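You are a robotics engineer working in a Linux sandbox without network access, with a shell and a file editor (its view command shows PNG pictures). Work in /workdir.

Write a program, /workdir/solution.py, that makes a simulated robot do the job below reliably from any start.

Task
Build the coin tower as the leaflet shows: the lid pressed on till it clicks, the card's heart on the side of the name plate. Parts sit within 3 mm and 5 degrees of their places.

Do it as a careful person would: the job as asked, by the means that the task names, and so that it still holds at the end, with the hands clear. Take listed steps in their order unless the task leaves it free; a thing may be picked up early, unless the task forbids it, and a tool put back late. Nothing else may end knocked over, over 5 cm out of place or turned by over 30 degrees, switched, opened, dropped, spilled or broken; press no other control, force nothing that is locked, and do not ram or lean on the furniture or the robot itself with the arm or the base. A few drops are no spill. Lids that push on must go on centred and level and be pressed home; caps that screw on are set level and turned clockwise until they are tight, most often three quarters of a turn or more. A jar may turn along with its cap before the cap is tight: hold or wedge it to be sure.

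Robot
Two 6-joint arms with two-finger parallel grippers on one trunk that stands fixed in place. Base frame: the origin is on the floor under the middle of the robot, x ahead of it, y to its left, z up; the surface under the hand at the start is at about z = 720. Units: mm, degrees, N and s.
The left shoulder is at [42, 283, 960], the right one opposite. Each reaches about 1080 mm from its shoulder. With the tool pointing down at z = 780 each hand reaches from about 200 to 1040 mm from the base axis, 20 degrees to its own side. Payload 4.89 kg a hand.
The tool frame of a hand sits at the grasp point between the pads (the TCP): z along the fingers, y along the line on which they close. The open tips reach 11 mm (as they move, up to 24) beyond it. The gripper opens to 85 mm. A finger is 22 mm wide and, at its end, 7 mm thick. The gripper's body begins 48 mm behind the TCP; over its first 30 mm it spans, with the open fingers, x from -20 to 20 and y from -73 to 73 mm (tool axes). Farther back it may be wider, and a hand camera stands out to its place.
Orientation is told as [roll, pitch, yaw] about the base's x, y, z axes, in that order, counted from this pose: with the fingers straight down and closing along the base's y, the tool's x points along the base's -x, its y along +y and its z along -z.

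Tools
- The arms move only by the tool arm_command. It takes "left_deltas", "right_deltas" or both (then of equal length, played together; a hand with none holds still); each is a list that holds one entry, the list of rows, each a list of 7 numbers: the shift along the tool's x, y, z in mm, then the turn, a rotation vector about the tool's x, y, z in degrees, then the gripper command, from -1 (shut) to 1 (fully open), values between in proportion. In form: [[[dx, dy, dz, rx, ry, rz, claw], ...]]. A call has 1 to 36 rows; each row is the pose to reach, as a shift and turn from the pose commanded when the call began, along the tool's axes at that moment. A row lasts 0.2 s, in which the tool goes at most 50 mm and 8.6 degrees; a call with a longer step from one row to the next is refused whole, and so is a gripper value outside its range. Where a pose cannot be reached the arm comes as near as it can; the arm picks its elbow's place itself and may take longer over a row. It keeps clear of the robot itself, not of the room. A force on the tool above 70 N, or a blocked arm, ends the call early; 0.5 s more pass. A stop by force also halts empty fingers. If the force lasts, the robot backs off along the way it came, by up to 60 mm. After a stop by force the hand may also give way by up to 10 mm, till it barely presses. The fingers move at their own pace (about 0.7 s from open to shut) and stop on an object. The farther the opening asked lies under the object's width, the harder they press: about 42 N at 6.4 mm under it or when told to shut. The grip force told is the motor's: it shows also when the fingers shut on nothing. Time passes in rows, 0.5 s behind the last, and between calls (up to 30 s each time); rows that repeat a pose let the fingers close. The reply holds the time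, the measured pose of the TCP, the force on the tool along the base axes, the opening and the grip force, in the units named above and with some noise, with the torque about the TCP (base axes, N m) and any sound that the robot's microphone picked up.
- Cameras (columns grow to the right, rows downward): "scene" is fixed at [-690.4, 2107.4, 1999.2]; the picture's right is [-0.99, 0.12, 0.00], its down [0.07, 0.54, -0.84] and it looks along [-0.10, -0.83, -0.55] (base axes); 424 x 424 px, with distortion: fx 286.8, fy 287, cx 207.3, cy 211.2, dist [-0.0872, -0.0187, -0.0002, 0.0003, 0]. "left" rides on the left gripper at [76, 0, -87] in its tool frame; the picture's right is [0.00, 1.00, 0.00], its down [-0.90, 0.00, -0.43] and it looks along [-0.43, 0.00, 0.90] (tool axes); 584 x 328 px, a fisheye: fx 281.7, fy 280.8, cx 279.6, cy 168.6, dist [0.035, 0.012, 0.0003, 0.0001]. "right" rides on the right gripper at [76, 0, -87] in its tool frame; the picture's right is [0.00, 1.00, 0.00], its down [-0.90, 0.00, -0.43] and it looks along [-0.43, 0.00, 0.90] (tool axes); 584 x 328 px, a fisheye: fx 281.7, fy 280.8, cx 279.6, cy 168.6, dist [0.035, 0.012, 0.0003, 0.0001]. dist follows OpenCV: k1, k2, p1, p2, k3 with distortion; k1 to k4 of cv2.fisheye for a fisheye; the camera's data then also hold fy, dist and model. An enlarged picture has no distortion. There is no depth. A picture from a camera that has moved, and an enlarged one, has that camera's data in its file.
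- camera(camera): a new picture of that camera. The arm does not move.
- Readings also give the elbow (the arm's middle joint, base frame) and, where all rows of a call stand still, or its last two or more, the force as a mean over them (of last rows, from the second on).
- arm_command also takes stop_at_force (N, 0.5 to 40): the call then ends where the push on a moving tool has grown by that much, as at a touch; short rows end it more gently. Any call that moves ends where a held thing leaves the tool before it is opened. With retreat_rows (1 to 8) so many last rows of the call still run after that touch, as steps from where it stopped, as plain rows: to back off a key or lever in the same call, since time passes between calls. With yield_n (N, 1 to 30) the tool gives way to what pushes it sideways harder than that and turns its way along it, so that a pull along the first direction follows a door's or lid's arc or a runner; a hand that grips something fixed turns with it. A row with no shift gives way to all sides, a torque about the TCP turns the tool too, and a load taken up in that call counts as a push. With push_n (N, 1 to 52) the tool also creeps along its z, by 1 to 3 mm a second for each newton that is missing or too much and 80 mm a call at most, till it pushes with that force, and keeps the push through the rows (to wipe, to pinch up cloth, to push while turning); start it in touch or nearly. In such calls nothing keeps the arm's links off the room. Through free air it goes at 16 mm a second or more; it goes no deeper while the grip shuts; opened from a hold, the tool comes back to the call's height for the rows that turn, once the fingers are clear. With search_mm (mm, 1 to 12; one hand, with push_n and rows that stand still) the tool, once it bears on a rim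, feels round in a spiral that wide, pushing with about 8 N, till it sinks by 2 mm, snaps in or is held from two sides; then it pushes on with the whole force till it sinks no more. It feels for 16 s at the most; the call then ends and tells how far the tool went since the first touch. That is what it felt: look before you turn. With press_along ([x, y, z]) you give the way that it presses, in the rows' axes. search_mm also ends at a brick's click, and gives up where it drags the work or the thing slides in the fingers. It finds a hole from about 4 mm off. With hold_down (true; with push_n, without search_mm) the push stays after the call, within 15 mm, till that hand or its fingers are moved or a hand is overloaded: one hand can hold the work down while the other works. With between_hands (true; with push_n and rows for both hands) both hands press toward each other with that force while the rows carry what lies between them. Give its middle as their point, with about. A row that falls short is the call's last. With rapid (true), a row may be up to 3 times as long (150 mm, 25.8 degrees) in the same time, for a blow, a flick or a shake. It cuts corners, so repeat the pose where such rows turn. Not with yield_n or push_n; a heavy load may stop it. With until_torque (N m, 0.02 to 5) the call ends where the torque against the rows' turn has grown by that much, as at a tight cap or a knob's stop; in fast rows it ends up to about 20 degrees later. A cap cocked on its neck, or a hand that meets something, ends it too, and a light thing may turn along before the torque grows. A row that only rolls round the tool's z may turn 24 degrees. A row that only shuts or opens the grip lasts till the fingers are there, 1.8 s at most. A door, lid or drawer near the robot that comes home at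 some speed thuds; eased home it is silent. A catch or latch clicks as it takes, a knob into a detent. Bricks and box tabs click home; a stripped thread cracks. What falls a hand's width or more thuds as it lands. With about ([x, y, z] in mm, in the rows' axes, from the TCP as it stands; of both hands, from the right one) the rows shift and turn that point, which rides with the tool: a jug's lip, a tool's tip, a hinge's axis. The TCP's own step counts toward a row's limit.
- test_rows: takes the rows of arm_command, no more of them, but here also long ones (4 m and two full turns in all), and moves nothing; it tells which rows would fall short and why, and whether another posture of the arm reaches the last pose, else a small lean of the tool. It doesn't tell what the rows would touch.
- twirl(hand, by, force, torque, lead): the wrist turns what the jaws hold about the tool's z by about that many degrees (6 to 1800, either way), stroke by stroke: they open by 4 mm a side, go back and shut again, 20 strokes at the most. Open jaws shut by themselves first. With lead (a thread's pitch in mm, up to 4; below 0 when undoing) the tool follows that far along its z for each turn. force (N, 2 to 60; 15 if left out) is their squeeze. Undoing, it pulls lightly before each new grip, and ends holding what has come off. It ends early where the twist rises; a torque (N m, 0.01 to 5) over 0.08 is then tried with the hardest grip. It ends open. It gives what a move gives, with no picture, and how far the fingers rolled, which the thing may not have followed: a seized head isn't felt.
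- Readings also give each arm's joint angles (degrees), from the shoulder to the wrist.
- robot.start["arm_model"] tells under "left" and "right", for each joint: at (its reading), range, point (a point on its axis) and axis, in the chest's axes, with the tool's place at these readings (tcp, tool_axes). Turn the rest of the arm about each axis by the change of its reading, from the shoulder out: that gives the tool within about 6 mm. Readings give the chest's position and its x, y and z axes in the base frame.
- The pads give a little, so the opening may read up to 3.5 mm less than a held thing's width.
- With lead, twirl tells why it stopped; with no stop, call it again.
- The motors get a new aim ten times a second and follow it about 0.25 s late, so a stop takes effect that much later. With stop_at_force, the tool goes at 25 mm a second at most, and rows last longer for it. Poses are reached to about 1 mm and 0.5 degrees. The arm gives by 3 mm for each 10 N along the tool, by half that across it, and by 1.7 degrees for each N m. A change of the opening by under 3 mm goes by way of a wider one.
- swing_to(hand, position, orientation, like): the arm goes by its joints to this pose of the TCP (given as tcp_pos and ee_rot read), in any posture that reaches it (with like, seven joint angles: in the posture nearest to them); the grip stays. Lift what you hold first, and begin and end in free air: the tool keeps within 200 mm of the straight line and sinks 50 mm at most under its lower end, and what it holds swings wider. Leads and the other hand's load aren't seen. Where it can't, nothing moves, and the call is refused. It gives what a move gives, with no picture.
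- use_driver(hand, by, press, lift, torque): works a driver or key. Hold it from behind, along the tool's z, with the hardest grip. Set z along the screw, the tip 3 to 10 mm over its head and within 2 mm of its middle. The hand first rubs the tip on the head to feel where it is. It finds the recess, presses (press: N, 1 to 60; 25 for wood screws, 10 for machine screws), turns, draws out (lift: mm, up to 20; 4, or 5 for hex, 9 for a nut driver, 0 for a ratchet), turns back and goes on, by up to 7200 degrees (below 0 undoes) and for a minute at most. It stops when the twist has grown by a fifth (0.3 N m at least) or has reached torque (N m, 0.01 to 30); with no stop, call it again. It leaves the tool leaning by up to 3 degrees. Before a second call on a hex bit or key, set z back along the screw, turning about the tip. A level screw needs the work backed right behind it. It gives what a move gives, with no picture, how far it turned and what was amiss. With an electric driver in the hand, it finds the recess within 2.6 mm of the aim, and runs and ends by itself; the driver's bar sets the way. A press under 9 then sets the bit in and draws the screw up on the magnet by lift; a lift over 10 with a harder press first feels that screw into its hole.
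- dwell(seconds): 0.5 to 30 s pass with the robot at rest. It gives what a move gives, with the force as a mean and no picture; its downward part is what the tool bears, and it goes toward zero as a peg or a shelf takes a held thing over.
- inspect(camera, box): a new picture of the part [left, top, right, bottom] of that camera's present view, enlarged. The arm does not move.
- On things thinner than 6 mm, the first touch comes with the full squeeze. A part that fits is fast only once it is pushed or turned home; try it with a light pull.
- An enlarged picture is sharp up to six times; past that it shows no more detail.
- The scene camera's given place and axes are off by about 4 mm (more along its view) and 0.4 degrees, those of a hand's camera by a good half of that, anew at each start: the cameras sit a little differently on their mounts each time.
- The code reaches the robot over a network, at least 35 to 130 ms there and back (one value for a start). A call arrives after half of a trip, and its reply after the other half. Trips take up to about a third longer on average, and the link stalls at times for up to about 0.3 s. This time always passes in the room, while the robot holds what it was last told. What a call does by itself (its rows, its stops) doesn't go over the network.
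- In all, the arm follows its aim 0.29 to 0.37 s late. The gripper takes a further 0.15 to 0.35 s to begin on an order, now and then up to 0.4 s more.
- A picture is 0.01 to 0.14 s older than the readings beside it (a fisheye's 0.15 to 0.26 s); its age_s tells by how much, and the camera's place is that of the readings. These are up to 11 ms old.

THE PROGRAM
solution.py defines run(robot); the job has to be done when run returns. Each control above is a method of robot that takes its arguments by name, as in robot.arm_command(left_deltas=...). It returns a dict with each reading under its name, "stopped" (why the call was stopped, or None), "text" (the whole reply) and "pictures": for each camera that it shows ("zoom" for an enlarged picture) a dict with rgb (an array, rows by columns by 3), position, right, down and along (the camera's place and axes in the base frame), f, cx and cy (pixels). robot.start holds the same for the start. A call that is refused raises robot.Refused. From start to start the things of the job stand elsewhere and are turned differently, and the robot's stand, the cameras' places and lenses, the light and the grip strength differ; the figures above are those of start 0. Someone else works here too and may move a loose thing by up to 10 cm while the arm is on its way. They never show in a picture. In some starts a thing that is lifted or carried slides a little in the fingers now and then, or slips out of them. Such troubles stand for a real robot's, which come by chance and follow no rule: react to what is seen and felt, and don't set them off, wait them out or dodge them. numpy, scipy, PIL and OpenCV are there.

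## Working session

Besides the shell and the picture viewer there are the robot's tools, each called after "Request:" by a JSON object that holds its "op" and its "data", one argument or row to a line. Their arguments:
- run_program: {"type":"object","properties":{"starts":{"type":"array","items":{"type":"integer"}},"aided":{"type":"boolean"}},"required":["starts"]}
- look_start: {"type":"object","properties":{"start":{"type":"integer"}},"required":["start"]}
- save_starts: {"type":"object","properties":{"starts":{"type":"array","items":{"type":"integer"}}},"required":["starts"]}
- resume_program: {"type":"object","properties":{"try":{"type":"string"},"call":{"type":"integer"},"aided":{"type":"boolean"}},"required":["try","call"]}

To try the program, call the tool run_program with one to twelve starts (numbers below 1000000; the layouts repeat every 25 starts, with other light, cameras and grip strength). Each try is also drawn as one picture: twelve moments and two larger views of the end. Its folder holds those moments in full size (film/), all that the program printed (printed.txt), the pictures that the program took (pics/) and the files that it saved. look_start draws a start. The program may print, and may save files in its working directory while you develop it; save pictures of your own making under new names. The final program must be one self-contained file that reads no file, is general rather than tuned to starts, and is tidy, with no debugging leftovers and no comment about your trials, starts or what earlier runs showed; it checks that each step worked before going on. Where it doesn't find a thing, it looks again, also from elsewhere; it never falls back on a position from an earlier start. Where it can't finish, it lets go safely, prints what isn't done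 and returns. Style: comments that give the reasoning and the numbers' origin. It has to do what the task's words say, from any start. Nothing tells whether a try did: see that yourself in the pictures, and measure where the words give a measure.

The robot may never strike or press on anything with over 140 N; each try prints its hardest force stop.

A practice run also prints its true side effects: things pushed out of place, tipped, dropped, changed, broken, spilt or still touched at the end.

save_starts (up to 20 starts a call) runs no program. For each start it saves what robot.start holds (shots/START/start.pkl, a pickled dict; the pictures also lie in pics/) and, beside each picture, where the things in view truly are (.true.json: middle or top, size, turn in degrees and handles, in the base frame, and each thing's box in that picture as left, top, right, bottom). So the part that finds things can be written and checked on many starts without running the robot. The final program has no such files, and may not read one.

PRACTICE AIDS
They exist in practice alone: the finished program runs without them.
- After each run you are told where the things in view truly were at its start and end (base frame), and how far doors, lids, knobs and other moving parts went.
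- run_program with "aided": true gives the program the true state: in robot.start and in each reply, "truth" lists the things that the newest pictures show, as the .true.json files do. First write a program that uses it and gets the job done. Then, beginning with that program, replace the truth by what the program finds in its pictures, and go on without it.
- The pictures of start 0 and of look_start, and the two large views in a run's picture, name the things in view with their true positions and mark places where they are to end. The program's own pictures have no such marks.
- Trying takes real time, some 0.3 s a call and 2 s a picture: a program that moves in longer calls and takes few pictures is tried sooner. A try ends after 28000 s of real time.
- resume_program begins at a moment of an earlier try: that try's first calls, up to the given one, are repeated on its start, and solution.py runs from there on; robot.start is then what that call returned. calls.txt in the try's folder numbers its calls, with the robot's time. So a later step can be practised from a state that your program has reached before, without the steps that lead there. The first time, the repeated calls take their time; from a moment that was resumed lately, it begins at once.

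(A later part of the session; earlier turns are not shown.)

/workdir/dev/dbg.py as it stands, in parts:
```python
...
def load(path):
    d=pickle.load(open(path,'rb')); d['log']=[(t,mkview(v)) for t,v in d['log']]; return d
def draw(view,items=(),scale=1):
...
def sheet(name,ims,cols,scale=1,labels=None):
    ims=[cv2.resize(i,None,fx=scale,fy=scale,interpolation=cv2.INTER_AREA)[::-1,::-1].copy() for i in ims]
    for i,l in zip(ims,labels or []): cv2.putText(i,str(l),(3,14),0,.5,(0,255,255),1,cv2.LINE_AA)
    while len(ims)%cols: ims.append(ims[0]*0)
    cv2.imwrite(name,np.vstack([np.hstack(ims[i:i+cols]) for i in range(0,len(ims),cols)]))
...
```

```bash
cd /workdir && ls . dev dev/src runs && cat dev/src/10_geometry.py dev/src/20_shapes.py
```

```text
.:
dev
lt.py
mont.py
pics
runs
shots
solution.py
start0
tile.py

dev:
ba.pkl
ba.py
ba0.pkl
collect.py
collect2.py
dbg.py
dims.py
gr.py
lib0.py
src
t.py
tri.py
vis0.py

dev/src:
10_geometry.py
20_shapes.py
30_arm.py
40_vision.py
60_robot.py

runs:
002_start1
004_start0
005_start0
005_start1
005_start13
005_start7
006_start0
007_start5
008_start5
009_start30
010_start30
010_start36
011_start0
011_start1
011_start14
011_start15
011_start17
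011_start18
011_start2
011_start3
011_start4
011_start7
011_start8
011_start9
import itertools

import cv2
import numpy as np
from scipy.spatial.transform import Rotation

HANDS = ("left", "right")
SIDE = {"left": 1, "right": -1}
OTHER = {"left": "right", "right": "left"}
UP = np.array([0.0, 0.0, 1.0])


class Setback(Exception):
    """A step did not work out; the caller looks again and retries."""


# --------------------------------------------------------------------------
# Geometry. A pose is a 4 x 4 matrix. A solid is an array of boxes, each five
# rows: its centre, its three axes and its half sizes.
# --------------------------------------------------------------------------

inv = np.linalg.inv
norm = np.linalg.norm
CORNERS = np.array(list(itertools.product((-1.0, 1.0), repeat=3)))


def unit(v):
    v = np.asarray(v, float)
    return v / np.maximum(norm(v, axis=-1, keepdims=True), 1e-12)


def dot(a, b):
    return np.sum(a * b, axis=-1)


def turn(x=0.0, y=0.0, z=0.0):
    """The matrix of a rotation vector in degrees."""
    return cv2.Rodrigues(np.radians([float(x), float(y), float(z)]))[0]


def turn_vector(R):
    return Rotation.from_matrix(R[..., :3, :3]).as_rotvec(degrees=True)


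def angle(a, b):
    return np.degrees(np.arccos(np.clip(dot(unit(a), unit(b)), -1, 1)))


def frame(p=(0, 0, 0), R=np.eye(3)):
    T = np.eye(4)
    T[:3, :3], T[:3, 3] = R, p
    return T


def raised(T, height):
    return frame(UP * height) @ T


def apply(T, points):
    return np.asarray(points, float) @ T[:3, :3].T + T[:3, 3]


def apart(A, B):
    """Distance and angle between two poses."""
    return norm(A[:3, 3] - B[:3, 3]), norm(turn_vector(A[:3, :3].T @ B[:3, :3]))


def box(x0, x1, y0, y1, z0, z1):
    lo, hi = np.array([x0, y0, z0], float), np.array([x1, y1, z1], float)
    return np.vstack([(lo + hi) / 2, np.eye(3), np.abs(hi - lo) / 2])[None]


def block(length, width, z0, z1, x=0.0, y=0.0):
    return box(x - length / 2, x + length / 2, y - width / 2, y + width / 2, z0, z1)


def rod(a, b, across, radius):
    """A square bar round the line from a to b that overhangs both ends by its radius."""
    length = norm(b - a)
    along = (b - a) / length
    return np.array([[(a + b) / 2, along, across, np.cross(along, across), [length / 2 + radius, radius, radius]]])


def join(*solids):
    return np.concatenate([np.zeros((0, 5, 3)), *solids])


def moved(T, solid):
    out = solid.copy()
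    out[:, :4] = solid[:, :4] @ T[:3, :3].T
    out[:, 0] += T[:3, 3]
    return out


def corners(solid):
    return (solid[:, :1] + (CORNERS * solid[:, 4:]) @ solid[:, 1:4]).reshape(-1, 3)


def clearance(A, B, enough=30.0):
    """The gap between two solids, at most `enough`, by separating axes; below 0 they overlap."""
    offset = B[None, :, 0] - A[:, None, 0]
    extent_a, extent_b = ((s[:, 4:] @ np.abs(s[:, 1:4]))[:, 0] for s in (A, B))
    i, j = np.nonzero((np.abs(offset) - extent_a[:, None] - extent_b < enough).all(-1))
    if not len(i):
        return enough
    a, b = A[i, 1:4], B[j, 1:4]
    axes = np.concatenate([a, b, unit(np.cross(a[:, :, None], b[:, None]).reshape(-1, 9, 3) + 1e-9)], 1)
    gaps = (np.abs(axes @ offset[i, j, :, None])
            - np.abs(axes @ a.transpose(0, 2, 1)) @ A[i, 4, :, None]
            - np.abs(axes @ b.transpose(0, 2, 1)) @ B[j, 4, :, None])
    return min(enough, gaps.max(1).min())


def in_boxes(solid, points):
    """The points in the axes of each box: boxes x points x 3."""
    return (np.atleast_2d(points)[None] - solid[:, :1]) @ solid[:, 1:4].transpose(0, 2, 1)


def hidden(solid, points, eye):
    """Which points the solid hides from the eye. Points on its near surface count as seen."""
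    start = in_boxes(solid, points)
    way = in_boxes(solid, eye) - start + 1e-9
    half = solid[:, 4:] - 0.05
    t0, t1 = (-half - start) / way, (half - start) / way
    return (np.minimum(t0, t1).max(-1).clip(0) < np.maximum(t0, t1).min(-1).clip(None, 1)).any(0)


# --------------------------------------------------------------------------
# The things. Their sizes (mm) were measured by fitting these models to close
# pictures from many sides. Each has its origin under its middle (a ramp: under
# its bore), z up and x along its length.
# --------------------------------------------------------------------------

def box_edges(solid, bevel):
    """Edges as (end, end, normal of one face, normal of the other, radius of the rounding)."""
    edges = []
    for centre, *axes, half in solid:
        for i, s, t in itertools.product(range(3), (-1, 1), (-1, 1)):
            j, k = (i + 1) % 3, (i + 2) % 3
            mid = centre + s * half[j] * axes[j] + t * half[k] * axes[k]
            edges.append((mid - half[i] * axes[i], mid + half[i] * axes[i], s * axes[j], t * axes[k], bevel))
    return edges


def rim(length, width, z, x=0.0, y=0.0, facing=1, bevel=None):
    """The edges of an opening in a level face or, without a bevel, of a plain outline."""
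    ring = np.array([(x + a * length / 2, y + b * width / 2, z) for a, b in ((-1, -1), (1, -1), (1, 1), (-1, 1))])
    return [(a, b, facing * UP, unit(np.cross(UP, b - a)) if bevel else facing * UP, bevel or 0.0)
            for a, b in zip(ring, np.roll(ring, -1, 0))]


class Shape:
    """A thing's solid, and its edges cut into short pieces that can be looked for in pictures."""

    def __init__(self, solid, edges, piece, see_through=False):
        self.solid, self.see_through = solid, see_through
        self.corners = corners(solid)
        self.centre = (self.corners.min(0) + self.corners.max(0)) / 2
        self.radius = norm(self.corners - self.centre, axis=1).max()
        pieces = []
        for a, b, face1, face2, bevel in edges:
            length = norm(b - a) - 2          # corners are rounded: leave out 1 mm at each end
            count = max(1, round(length / piece))
            half = unit(b - a) * length / count / 2
            for k in range(count if length > 1.5 else 0):
                mid = a + unit(b - a) + (2 * k + 1) * half
                touching = (np.abs(in_boxes(solid, mid)) < solid[:, 4:] + 0.05).all(-1).sum()
                if see_through or touching < 2:   # a seam between two boxes shows no edge
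                    pieces.append((mid, half, face1, face2, [bevel]))
        self.mid, self.half, self.face1, self.face2, self.bevel = map(np.array, zip(*pieces))

    def seen_from(self, eye):
        """For each piece: where its rounded edge appears, whether it is seen, whether it is outline."""
        sight = unit(eye - self.mid)
        a, b = dot(self.face1, sight), dot(self.face2, sight)
        outline = a * b < 0
        outward = self.face1 + self.face2
        grazing = unit(np.cross(self.half, sight))
        grazing *= np.sign(dot(grazing, outward))[:, None]
        core = self.mid - self.bevel * outward / (1 + dot(self.face1, self.face2))[:, None]
        points = core + self.bevel * np.where(outline[:, None], grazing, unit(outward))
        seen = np.abs(dot(unit(self.half), sight)) < 0.97
        if not self.see_through:
            seen &= (np.maximum(a, b) > 0.08) & ~hidden(self.solid, self.mid, eye)
        return points, seen, outline


def ramp_shape(height):
    """A 16 x 30 sleeve with a square bore; from its top a railed chute falls 15 degrees along +x."""
    sleeve = block(16, 30, 0, height)
    chute = moved(frame((8, 0, height - 3), turn(y=15.2)),
                  join(box(0, 46, -15, 15, -2.9, 0), box(0, 46, -15, -13, 0, 3), box(0, 46, 13, 15, 0, 3)))
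    edges = (box_edges(sleeve, 0.7) + box_edges(chute, 0.3)
             + rim(8.6, 8.6, height, bevel=0.6) + rim(8.6, 8.6, 0, facing=-1, bevel=0.6))
    return Shape(join(sleeve, chute), edges, 4)


def case_shape():
    """An open tube with 3 mm walls, a white band at its foot and another 7 mm under its top."""
    walls = join(*[block(114, 3, 0, CASE_HEIGHT, y=s * 20.5) for s in (-1, 1)],
                 *[block(3, 38, 0, CASE_HEIGHT, x=s * 55.5) for s in (-1, 1)])
    bands = [edge for z in (4.5, 124, 128.3) for edge in rim(115, 45, z)]
    return Shape(walls, box_edges(block(114, 44, 0, CASE_HEIGHT), 0) + bands, 9, see_through=True)


def lid_shape():
    """A 12 mm plate with the coin slot, on a 7 mm plug that goes into the case."""
    solid = join(block(118, 48, LID_PLUG, 19), block(107, 37.6, 0, LID_PLUG))
    return Shape(solid, box_edges(solid, 1.9) + rim(32, 3.9, 19, bevel=1.9), 6)


def card_shape():
    solid = block(80, 4, 0, 100)
    return Shape(solid, box_edges(solid, 0.6), 7)


def base_shape():
    """A slab on low feet with a plinth, two square posts and the card's slot; the name plate is at -y."""
    slab = block(240, 90, 2.5, SLAB_TOP)
    rest = join(block(107, 36.6, SLAB_TOP, PLINTH_TOP, x=TOWER_X),
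                block(8, 8, PLINTH_TOP, TALL_TOP, x=TALL_X), block(8, 8, PLINTH_TOP, SHORT_TOP, x=SHORT_X),
                block(92, 18, SLAB_TOP, SLOT_TOP, x=SLOT_X))
    # The slab's lower edges drown in its shadow and are left out.
    edges = [e for e in box_edges(slab, 2) if e[0][2] + e[1][2] > 10]
    return Shape(join(slab, rest), edges + box_edges(rest, 0.9) + rim(81, 4.7, SLOT_TOP, x=SLOT_X, bevel=1.1), 6)


def board_shape():
    """The job board with its three pegs and the card's stand; its origin lies in its top face."""
    pegs = [block(8, 8, 0, 20, x, y) for x, y in ((-88, 66), (235, -95), (-231, -85))]
    solid = join(block(620, 280, -BOARD_THICKNESS, 0), moved(STAND_ON_BOARD, block(92, 18, 0, 15)), *pegs)
    return Shape(solid, [e for e in box_edges(solid[:2], 0.6) if e[0][2] + e[1][2] > -1], 15)


SLAB_TOP, PLINTH_TOP, SHORT_TOP, TALL_TOP, SLOT_TOP = 22, 30, 102, 132, 35.8
TALL_X, TOWER_X, SHORT_X, SLOT_X = -94, -50, -6, 66
CASE_HEIGHT, LID_PLUG, BOARD_THICKNESS = 135, 7, 12
TABLE_GUESS = 720                                     # as the task gives it; measured at the start
BOARD_FROM_BASE = frame((0, 65, 0))
STAND_ON_BOARD = frame((235, 30, 0), turn(z=6))
BASE, BOARD = base_shape(), board_shape()
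RAMP_HEIGHT = {"red": 45, "yellow": 75, "blue": 60}
SHAPES = {name: ramp_shape(height) for name, height in RAMP_HEIGHT.items()}
SHAPES.update(case=case_shape(), lid=lid_shape(), card=card_shape())
```

```bash
cd /workdir && cat dev/src/30_arm.py dev/src/40_vision.py
```

```text
# --------------------------------------------------------------------------
# The robot's body, for telling what it reaches and what it would touch.
# --------------------------------------------------------------------------

DOWN = np.diag([-1.0, 1.0, -1.0])                     # the tool's axes at roll = pitch = yaw = 0
CAMERA_MOUNT = frame((76, 0, -87), turn(y=-25.5) @ turn(z=90))    # x right, y down, z along the view
FULL_OPENING = 85.0
# Link lengths as they follow from the joint points of robot.start["arm_model"].
UPPER_ARM, FOREARM, WRIST_LINK, WRIST_TO_TCP, WRIST_INSET = 425, 392, 100, 242, 134
# The hand behind the fingers, measured in a picture from the other hand:
# housing up to the wrist, connector, camera, camera bracket.
HAND_BODY = join(box(-37, 37, -37, 37, -300, -98), box(-55, -30, -17, 17, -120, -80),
                 box(64, 101, -13, 13, -116, -80), box(37, 70, -6, 6, -126, -102))


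def fingertip(opening):
    """How far the tips reach beyond the TCP: they swing on 57 mm links, from 11 (open) to 24."""
    return np.sqrt(57.0 ** 2 - (opening / 2 - 5) ** 2) - 32.4


def finger_solid(opening):
    tip, inner = fingertip(opening), opening / 2
    pads = [box(-11, 11, s * inner, s * (inner + 12), tip - 38, tip) for s in (-1, 1)]
    knuckles = [box(-16, 16, s * (inner + 1), s * (inner + 32), tip - 62, tip - 38) for s in (-1, 1)]
    return join(*pads, *knuckles)


def hand_solid(opening):
    span = max(66, opening / 2 + 32)
    return join(finger_solid(opening), box(-20, 20, -span, span, -98, -46), HAND_BODY)


class Arm:
    """Closed-form kinematics of one arm, elbow up and wrist ahead as at the start."""

    def __init__(self, hand, start):
        model = start["arm_model"][hand]
        self.side = SIDE[hand]
        self.root = np.array(start["chest position"]) + model["point"][0]
        self.roll_limit = model["range"][6][1] - 8

    def wrist(self, tcp, z):
        """The wrist's centre, the arm plane's forward and sideways axes and the wrist link's axis."""
        centre = tcp - WRIST_TO_TCP * z
        dx, dy, _ = centre - self.root
        heading = np.arctan2(dy, dx) + self.side * np.arcsin(WRIST_INSET / max(np.hypot(dx, dy), WRIST_INSET))
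        ahead = np.array([np.cos(heading), np.sin(heading), 0])
        sideways = np.array([-ahead[1], ahead[0], 0])
        return centre, ahead, sideways, unit(np.cross(z, sideways))

    def roll(self, T):
        """The last joint's angle, counted anticlockwise from above for both arms."""
        link = self.wrist(T[:3, 3], T[:3, 2])[3]
        return np.degrees(np.arctan2(-link @ T[:3, 1], -link @ T[:3, 0]))

    def pose(self, tcp, z, roll):
        link = self.wrist(tcp, z)[3]
        return frame(tcp, np.column_stack([-link, np.cross(link, z), z]) @ turn(z=-roll))

    def links(self, T):
        """The arm's solid with the tool at T, or None where T is out of comfortable reach."""
        centre, ahead, sideways, link = self.wrist(T[:3, 3], T[:3, 2])
        knuckle = centre - WRIST_LINK * link
        out, up = (knuckle - self.root) @ ahead, knuckle[2] - self.root[2]
        reach = np.hypot(out, up)
        # Keep away from the stretched or folded elbow, the straight wrist and the last joint's ends.
        if (not 230 < reach < UPPER_ARM + FOREARM - 10 or out < 110
                or abs(T[:3, 2] @ sideways) > 0.93 or abs(self.roll(T)) > self.roll_limit):
            return None
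        lean = np.arctan2(out, up) - np.arccos((reach ** 2 + UPPER_ARM ** 2 - FOREARM ** 2) / (2 * reach * UPPER_ARM))
        elbow = self.root + UPPER_ARM * (np.sin(lean) * ahead + np.cos(lean) * UP)
        inset = -self.side * WRIST_INSET * sideways
        return join(rod(self.root + inset, elbow + inset, sideways, 58), rod(elbow, knuckle - inset, sideways, 44),
                    rod(knuckle - 1.1 * inset, knuckle, link, 40), rod(knuckle - 18 * link, centre, sideways, 39))


# --------------------------------------------------------------------------
# Measuring poses: the edges of a model are drawn to the edges in pictures.
# --------------------------------------------------------------------------

class View:
    """An enlarged (pinhole) picture, with the robot's solid at that moment as it may hide things."""

    def __init__(self, picture, hand, eye, mount_error, robot_solid):
        self.rgb, self.hand, self.robot_solid = picture["rgb"], hand, robot_solid
        self.f, self.middle = picture["f"], np.array([picture["cx"], picture["cy"]])
        self.size = np.array(self.rgb.shape[1::-1])
        axes = Rotation.from_matrix(np.column_stack([picture[k] for k in ("right", "down", "along")]))
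        # The eye is taken from the tool's reading, so that what is seen is in the frame the hand moves in.
        self.told = frame(eye, axes.as_matrix())
        self.pose = self.told @ mount_error
        self.smooth = cv2.GaussianBlur(self.rgb.astype(np.float32), (0, 0), 0.7)

    @property
    def eye(self):
        return self.pose[:3, 3]

    def project(self, points):
        local = (points - self.eye) @ self.pose[:3, :3]
        return self.f * local[..., :2] / np.maximum(local[..., 2:], 1) + self.middle

    def rays(self, pixels):
        flat = (np.atleast_2d(pixels) - self.middle) / self.f
        return unit(np.column_stack([flat, np.ones(len(flat))]) @ self.pose[:3, :3].T)

    def shows(self, points, margin=4):
        pixels = self.project(points)
        return ((pixels > margin) & (pixels < self.size - 1 - margin)).all(-1)

    def sample(self, image, points):
        """The image's values where the points appear."""
        column, row = np.clip(np.round(self.project(points)), 0, self.size - 1).astype(int).T
        return image[row.T, column.T]


def edge_marks(view, shape, T, reach, blockers):
    """Search `reach` mm to both sides of each visible edge piece for steps in colour.

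    Returns the pieces' places, the directions in which the picture measures them, the
    offsets (mm) and strengths of the four strongest steps, and whether they are outline.
    """
    points, seen, outline = shape.seen_from(apply(inv(T), view.eye))
    points = apply(T, points)
    seen &= view.shows(points)
    seen[seen] = ~hidden(join(blockers, view.robot_solid), points[seen], view.eye)
    if not seen.any():
        return np.zeros((0, 3)), np.zeros((0, 3)), np.zeros((0, 4)), np.zeros((0, 4)), np.zeros(0, bool)
    points = points[seen]
    pixel = view.project(points)
    half = view.project(points + shape.half[seen] @ T[:3, :3].T) - pixel
    normal = unit(half[:, ::-1] * [-1, 1])
    depth = (points - view.eye) @ view.pose[:3, 2]
    direction = np.column_stack([normal * view.f, -dot(normal, pixel - view.middle)]) @ view.pose[:3, :3].T
    scale = norm(direction, axis=1) / depth           # pixels per mm
    width = np.ceil(reach * np.median(scale)) + 3
    across, along = np.arange(-width, width + 1), np.linspace(-0.85, 0.85, 7)
    grid = pixel[:, None, None] + half[:, None, None] * along[:, None, None] + normal[:, None, None] * across[:, None]
    profile = cv2.remap(view.smooth, grid.reshape(-1, len(across), 2).astype(np.float32), None, cv2.INTER_LINEAR,
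                        borderMode=cv2.BORDER_REPLICATE).reshape(len(points), len(along), -1, 3).mean(1)
    slope = norm(profile[:, 2:] - profile[:, :-2], axis=2) / 2
    before, here, after = slope[:, :-2], slope[:, 1:-1], slope[:, 2:]
    peaks = np.where((here > before) & (here >= after), here, 0)
    place = across[2:-2] + np.clip(0.5 * (before - after) / np.minimum(before - 2 * here + after, -1e-6), -1, 1)
    best = np.argsort(-peaks, 1)[:, :4]
    offsets = np.take_along_axis(place, best, 1) / scale[:, None]
    return points, unit(direction), offsets, np.take_along_axis(peaks, best, 1), outline[seen]


def solve_marks(slopes, marks, tolerance, stiffness, pull=0.0):
    """The parameter step that best brings the pieces onto nearby steps, and each piece's match (0 to 1)."""
    _, _, offsets, strength, outline = marks
    clear = strength ** 2 / (strength ** 2 + 3.0 ** 2)    # grain alone makes steps of up to 2 levels a pixel
    step = np.zeros(slopes.shape[1])
    for _ in range(6):
        match = clear * np.exp(-0.5 * ((offsets - (slopes @ step)[:, None]) / tolerance) ** 2)
        votes = match * np.sqrt(strength)
        target = dot(votes, offsets) / np.maximum(votes.sum(1), 1e-12)
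        weight = match.max(1) * np.where(outline, 1, 0.4)  # highlights blur edges between two lit faces
        step = np.linalg.solve(slopes.T @ (slopes * weight[:, None]) + np.diag(stiffness),
                               slopes.T @ (weight * target) + stiffness * pull)
    return step, match.max(1)


def rigid_slopes(marks, pivot):
    """How far each piece moves across itself with a shift and a turn (radians) about the pivot."""
    points, direction = marks[:2]
    return np.hstack([direction, np.cross(points - pivot, direction)])


def nudge(step, pivot):
    R = turn(*np.degrees(step[3:]))
    return frame(pivot + step[:3] - R @ pivot, R)


def stack(marks):
    return [np.concatenate(column) for column in zip(*marks)]


COARSE, FINE = (3, 2, 1.2, 0.8), (1.2, 0.7, 0.5, 0.4)     # shrinking tolerances of a fit, mm
LOOSE = np.array([0.02] * 3 + [20.0] * 3)                 # damping of a fit's shift and turn
LEVEL = np.array([0.02] * 3 + [1e9, 1e9, 20.0])           # the same for a thing that cannot tilt
RESTING = np.array([0.02, 0.02, 1e6, 1e9, 1e9, 20.0])     # ... and one that cannot rise either
NOTHING = join()


def fit(views, shape, T, tolerances, blockers=NOTHING, stiffness=LOOSE):
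    """Refine a pose. Returns it with the share (0 to 1) of the visible edges that the pictures confirm."""
    for tolerance in tolerances:
        marks = stack([edge_marks(view, shape, T, 2.5 * tolerance, blockers) for view in views])
        if len(marks[0]) < 12:
            return T, 0.0
        pivot = marks[0].mean(0)
        step, match = solve_marks(rigid_slopes(marks, pivot), marks, tolerance, stiffness)
        T = nudge(step, pivot) @ T
    return T, match.mean()


def calibrate(views, base, blockers=NOTHING):
    """Fit the base's pose and each camera's true seat on its mount to pictures from several sides."""
    errors = np.zeros((2, 6))
    # A mount is off by some 2.5 mm and 0.25 degrees, an edge piece by some 0.5 mm.
    prior = 0.5 ** 2 / np.array([2.5] * 3 + [np.radians(0.25)] * 3) ** 2
    for tolerance in (5, 4, 3, 2, 1.3, 0.9, 0.6, 0.45, 0.4):
        marks, slopes = [], []
        for view in views:
            k = HANDS.index(view.hand)
            view.pose = view.told @ nudge(errors[k], np.zeros(3))
            marks.append(edge_marks(view, BASE, base, 2.5 * tolerance, blockers))
            rows = np.zeros((len(marks[-1][0]), 3, 6))
            rows[:, k] = -(rigid_slopes(marks[-1], view.eye).reshape(-1, 3) @ view.pose[:3, :3]).reshape(-1, 6)
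            rows[:, 2] = rigid_slopes(marks[-1], base[:3, 3])
            slopes.append(rows.reshape(-1, 18))
        step, match = solve_marks(np.concatenate(slopes), stack(marks), tolerance,
                                  np.concatenate([prior, prior, LEVEL]), np.append(-errors, np.zeros(6)))
        errors += step[:12].reshape(2, 6)
        base = nudge(step[12:], base[:3, 3]) @ base
    return base, {hand: nudge(error, np.zeros(3)) for hand, error in zip(HANDS, errors)}, match.mean()
```

```bash
cd /workdir && cat dev/src/60_robot.py dev/collect.py dev/dbg.py; cat tile.py; cat lt.py
```

```text
# --------------------------------------------------------------------------
# Moving and looking.
# --------------------------------------------------------------------------

# The fingers fill the lower third of a hand's picture; this line of sight is in the middle of the rest.
SIGHT = turn(y=-12.5) @ UP
ROW_MM, ROW_DEGREES, MAX_ROWS = 42.0, 7.5, 36         # a little under what a row allows


class Body:
    """The robot: its readings, moves along checked paths, and pictures."""

    def __init__(self, robot):
        self.robot, self.reading = robot, robot.start
        self.arms = {hand: Arm(hand, robot.start) for hand in HANDS}
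        self.lens = {hand: robot.start["pictures"][hand] for hand in HANDS}
        self.mount_error = {hand: np.eye(4) for hand in HANDS}
        self.asked_opening = {hand: FULL_OPENING for hand in HANDS}

    def tool(self, hand):
        R = Rotation.from_euler("xyz", self.reading[hand + "_ee_rot"], degrees=True).as_matrix()
        return frame(self.reading[hand + "_tcp_pos"], R @ DOWN)

    def camera(self, hand):
        return self.tool(hand) @ CAMERA_MOUNT

    def opening(self, hand):
        return self.reading[hand + "_gripper_width"]

    def force(self, hand):
        return np.array(self.reading.get(hand + "_mean force", self.reading[hand + "_ft_force"]))

    def solid(self, hand):
        T = self.tool(hand)
        links = self.arms[hand].links(T)
        return join(moved(T, hand_solid(self.opening(hand))), NOTHING if links is None else links)

    def send(self, hand, steps, **options):
        """One call; the steps are poses relative to the tool's present aim."""
        claw = 2 * self.asked_opening[hand] / FULL_OPENING - 1
        rows = [[*map(float, step[:3, 3]), *map(float, turn_vector(step)), float(claw)] for step in steps]
        self.reading = self.robot.arm_command(**{hand + "_deltas": [rows]}, **options)
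        return self.reading["stopped"]

    def between(self, hand, A, B, mm, degrees, eased=False):
        """Poses on the straight way from A to B. The roll never passes the last joint's ends."""
        arm = self.arms[hand]
        roll_a, roll_b = arm.roll(A), arm.roll(B)
        count = int(max(norm(B[:3, 3] - A[:3, 3]) / mm, apart(A, B)[1] / degrees)) + 1
        while True:
            shares = np.arange(1, count + 1) / count
            if eased:
                shares = shares - 0.6 * np.sin(2 * np.pi * shares) / (2 * np.pi)
            mixes = [(A + t * (B - A), roll_a + t * (roll_b - roll_a)) for t in shares]
            poses = [arm.pose(mix[:3, 3], unit(mix[:3, 2]), roll) for mix, roll in mixes]
            excess = np.max([apart(P, Q) for P, Q in zip([A] + poses, poses)] / np.array([mm, degrees]))
            if excess <= 1 or count > 200:
                return poses
            count = int(count * excess) + 1

    def follow(self, hand, goals):
        """Go through the poses in straight lines."""
        here = self.tool(hand)
        poses = [P for A, B in zip([here] + goals, goals) for P in self.between(hand, A, B, ROW_MM, ROW_DEGREES, True)]
        poses += poses[-1:] * 2                       # the arm trails its aim by up to two rows
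        while poses:
            # A row's turn is told from the call's start, so a call must stay under half a turn.
            batch = list(itertools.takewhile(lambda P: apart(here, P)[1] < 170, poses[:MAX_ROWS]))
            stopped = self.send(hand, [inv(here) @ P for P in batch])
            if stopped:
                raise Setback(f"the {hand} hand was stopped: {stopped}")
            here, poses = batch[-1], poses[len(batch):]

    def aimed(self, hand, eye, target, roll=0.0):
        """The tool pose with the camera at `eye` and the target in clear sight; roll 0 has the camera below."""
        sight = unit(np.asarray(target, float) - eye)
        right = unit(np.cross(UP, sight))
        R = np.column_stack([np.cross(right, sight), right, sight]) @ turn(z=roll) @ turn(y=12.5)
        return frame(eye - R @ CAMERA_MOUNT[:3, 3], R)

    def picture(self, hand, points):
        """An enlarged picture that just holds the points."""
        local = apply(inv(self.camera(hand)), points)
        flat = local[:, :2] / np.maximum(local[:, 2:], 1)
        lens = self.lens[hand]
        centre = (flat.min(0) + flat.max(0)) / 2
        half = np.clip(np.ptp(flat, axis=0).max() / 2, 0.16, 0.6)    # 0.16 is the sharpest enlargement
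        ends = centre + half * np.array([[-1, 0], [0, -1], [1, 0], [0, 1]])
        matrix = np.array([[lens["f"], 0, lens["cx"]], [0, lens["fy"], lens["cy"]], [0, 0, 1]])
        pixels = cv2.fisheye.distortPoints(ends[None], matrix, np.asarray(lens["dist"], float))[0]
        size = np.array(lens["rgb"].shape[1::-1])
        low = np.clip([pixels[0, 0], pixels[1, 1]], 0, size - 60)
        high = np.clip([pixels[2, 0], pixels[3, 1]], low + 60, size)
        reply = self.robot.inspect(camera=hand, box=[int(v) for v in (*low, *high)])
        return View(reply["pictures"]["zoom"], hand, self.camera(hand)[:3, 3], self.mount_error[hand],
                    join(moved(self.tool(hand), finger_solid(self.opening(hand))), self.solid(OTHER[hand])))


import pickle
def run(robot):
    b=Body(robot); log=[]
    truth={t['name']:t for t in robot.start['truth']}
    def snap(h,pts,tag):
        v=b.picture(h,np.array(pts,float)); d=dict(v.__dict__); del d['smooth']; log.append((tag,d))
    def around(n):
        t=truth[n]; return np.array(t['centre'])+CORNERS*(norm(t['size'])/2*.62+8)
    def window(h,x,y,half,tag):
        snap(h,apply(b.camera(h),[[(x-half)*500,(y-half)*500,500],[(x+half)*500,(y+half)*500,500]]),tag)
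    base=frame(np.array(truth['coin tower base']['centre'])-[0,0,66],turn(z=-90))
    names=['red coin ramp','yellow coin ramp','blue coin ramp','clear case','slotted lid','heart card']
    park={h:b.aimed(h,np.array([600,SIDE[h]*540,1220.]),[640,SIDE[h]*160,720]) for h in HANDS}
    for h in HANDS:
        s=SIDE[h]
        b.follow(h,[raised(b.tool(h),60),b.aimed(h,np.array([380,s*190,1330.]),[670,s*190,720])]); window(h,0,-.24,.55,'survey')
        b.follow(h,[park[h]]); window(h,0,-.24,.58,'survey')
    for t in b.reading['truth']: truth[t['name']]=t
    c=base[:3,3]+[0,0,45]
    for h in HANDS:
        s=SIDE[h]
        snap(h,apply(base,BASE.corners*1.1),'base')
        for az,el,roll in [(0,75,-100),(0,50,0),(0,75,100)]:
            eye=c+340*np.array([-np.cos(np.radians(el))*np.cos(np.radians(az)),s*np.cos(np.radians(el))*np.sin(np.radians(az)),np.sin(np.radians(el))])
            b.follow(h,[b.aimed(h,eye,c,roll*s)]); snap(h,apply(base,BASE.corners*1.1),'base')
        b.follow(h,[raised(b.tool(h),60),park[h]])
    for n in names:
        for h in HANDS: snap(h,around(n),n)
    pickle.dump(dict(log=log,truth0=robot.start['truth'],truth=truth,end=b.reading['truth'],start={k:v for k,v in robot.start.items()}),open('data.pkl','wb'))
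import pickle,glob,os,time,sys
for _f in sorted(glob.glob('/workdir/dev/src/*.py')): exec(compile(open(_f).read(),_f,'exec'))
np.set_printoptions(precision=2,suppress=True,linewidth=170)
def mkview(d):
    v=View.__new__(View); v.__dict__.update(d); v.smooth=cv2.GaussianBlur(v.rgb.astype(np.float32),(0,0),.7); return v
def load(path):
    d=pickle.load(open(path,'rb')); d['log']=[(t,mkview(v)) for t,v in d['log']]; return d
def draw(view,items=(),scale=1):
    im=cv2.resize(view.rgb,None,fx=scale,fy=scale,interpolation=cv2.INTER_CUBIC)[...,::-1].copy()
    for model,T in items:
        P,seen,sil=model.seen_from(apply(inv(T),view.eye))
        a=view.project(apply(T,P-model.half*.5)); b=view.project(apply(T,P+model.half*.5))
        for k in np.flatnonzero(seen):
            f=lambda p:tuple(int(x) for x in np.clip(((p+.5)*scale-.5)*16,-1e6,1e6))
            cv2.line(im,f(a[k]),f(b[k]),(255,255,0) if sil[k] else (255,0,255),1,cv2.LINE_AA,4)
    return im
def sheet(name,ims,cols,scale=1,labels=None):
    ims=[cv2.resize(i,None,fx=scale,fy=scale,interpolation=cv2.INTER_AREA)[::-1,::-1].copy() for i in ims]
    for i,l in zip(ims,labels or []): cv2.putText(i,str(l),(3,14),0,.5,(0,255,255),1,cv2.LINE_AA)
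    while len(ims)%cols: ims.append(ims[0]*0)
    cv2.imwrite(name,np.vstack([np.hstack(ims[i:i+cols]) for i in range(0,len(ims),cols)]))
def show(T): return f"{T[:3,3].round(1)} {Rotation.from_matrix(T[:3,:3]).as_euler('xyz',degrees=True).round(1)}"
import warnings; warnings.filterwarnings('ignore',message='Gimbal')
import sys,cv2,numpy as np
# tile.py out cols scale rot files...
out=sys.argv[1]; cols=int(sys.argv[2]); sc=float(sys.argv[3]); rot=int(sys.argv[4]); fs=sys.argv[5:]
ims=[]
for f in fs:
    im=cv2.imread(f)
    if rot: im=im[::-1,::-1].copy()
    if sc!=1: im=cv2.resize(im,None,fx=sc,fy=sc,interpolation=cv2.INTER_AREA if sc<1 else cv2.INTER_CUBIC)
    cv2.putText(im,f.split('/')[-1][:-4],(3,12),0,.4,(255,0,255),1)
    ims.append(im)
H=max(i.shape[0] for i in ims); W=max(i.shape[1] for i in ims)
ims=[np.pad(i,((0,H-i.shape[0]),(0,W-i.shape[1]),(0,0))) for i in ims]
while len(ims)%cols: ims.append(ims[0]*0)
cv2.imwrite(out,np.vstack([np.hstack(ims[i:i+cols]) for i in range(0,len(ims),cols)]))
import json,glob,pickle,sys
rows={}
for s in range(25):
    T={}
    for f in glob.glob(f'shots/{s}/pics/*.true.json'):
        for t in json.load(open(f))['things']: T[t['name']]=t
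    for n,t in T.items():
        rows.setdefault(n,[]).append((s,{k:v for k,v in t.items() if k not in('box','name')}))
for n in rows:
    print(n)
    for s,t in rows[n]: print('  ',s,*[f'{v}' for k,v in t.items()])
```

```bash
cd /workdir && cat > dev/t.py <<'E'
from dbg import *
ims=[];lab=[]
for s in (0,1,2,4):
    d=load(f'runs/011_start{s}/data.pkl')
    for t,v in d['log']:
        if t=='survey': ims.append(draw(v)); lab.append(f'{s} {v.hand}')
sheet('pics/a.png',ims,4,.8,lab)
E
PYTHONPATH=dev python3 dev/t.py
```

```text
Traceback (most recent call last):
  File "/workdir/dev/t.py", line 1, in <module>
    from dbg import *
  File "/workdir/dev/dbg.py", line 2, in <module>
    for _f in sorted(glob.glob('/workdir/dev/src/*.py')): exec(compile(open(_f).read(),_f,'exec'))
                                                          ~~~~^^^^^^^^^^^^^^^^^^^^^^^^^^^^^^^^^^^^
  File "/workdir/dev/src/10_geometry.py", line 3, in <module>
    import cv2
ModuleNotFoundError: No module named 'cv2'
```

View /workdir/pics/a.png

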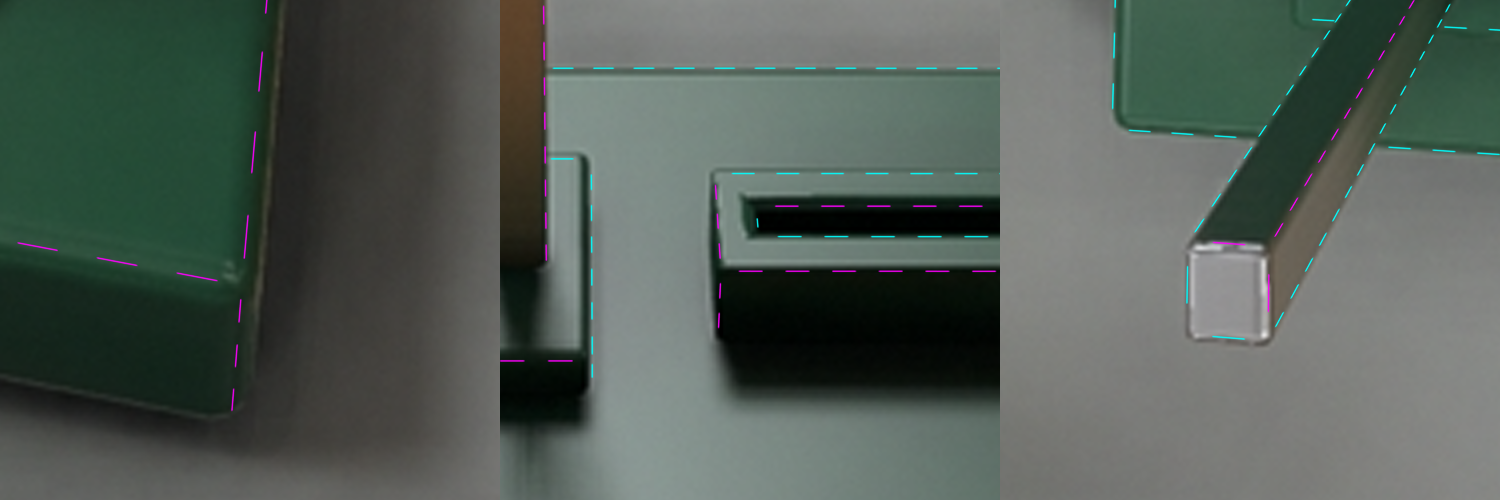

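```bash
cd /workdir && python3 dev/t.py
```

```text
(no output)
```

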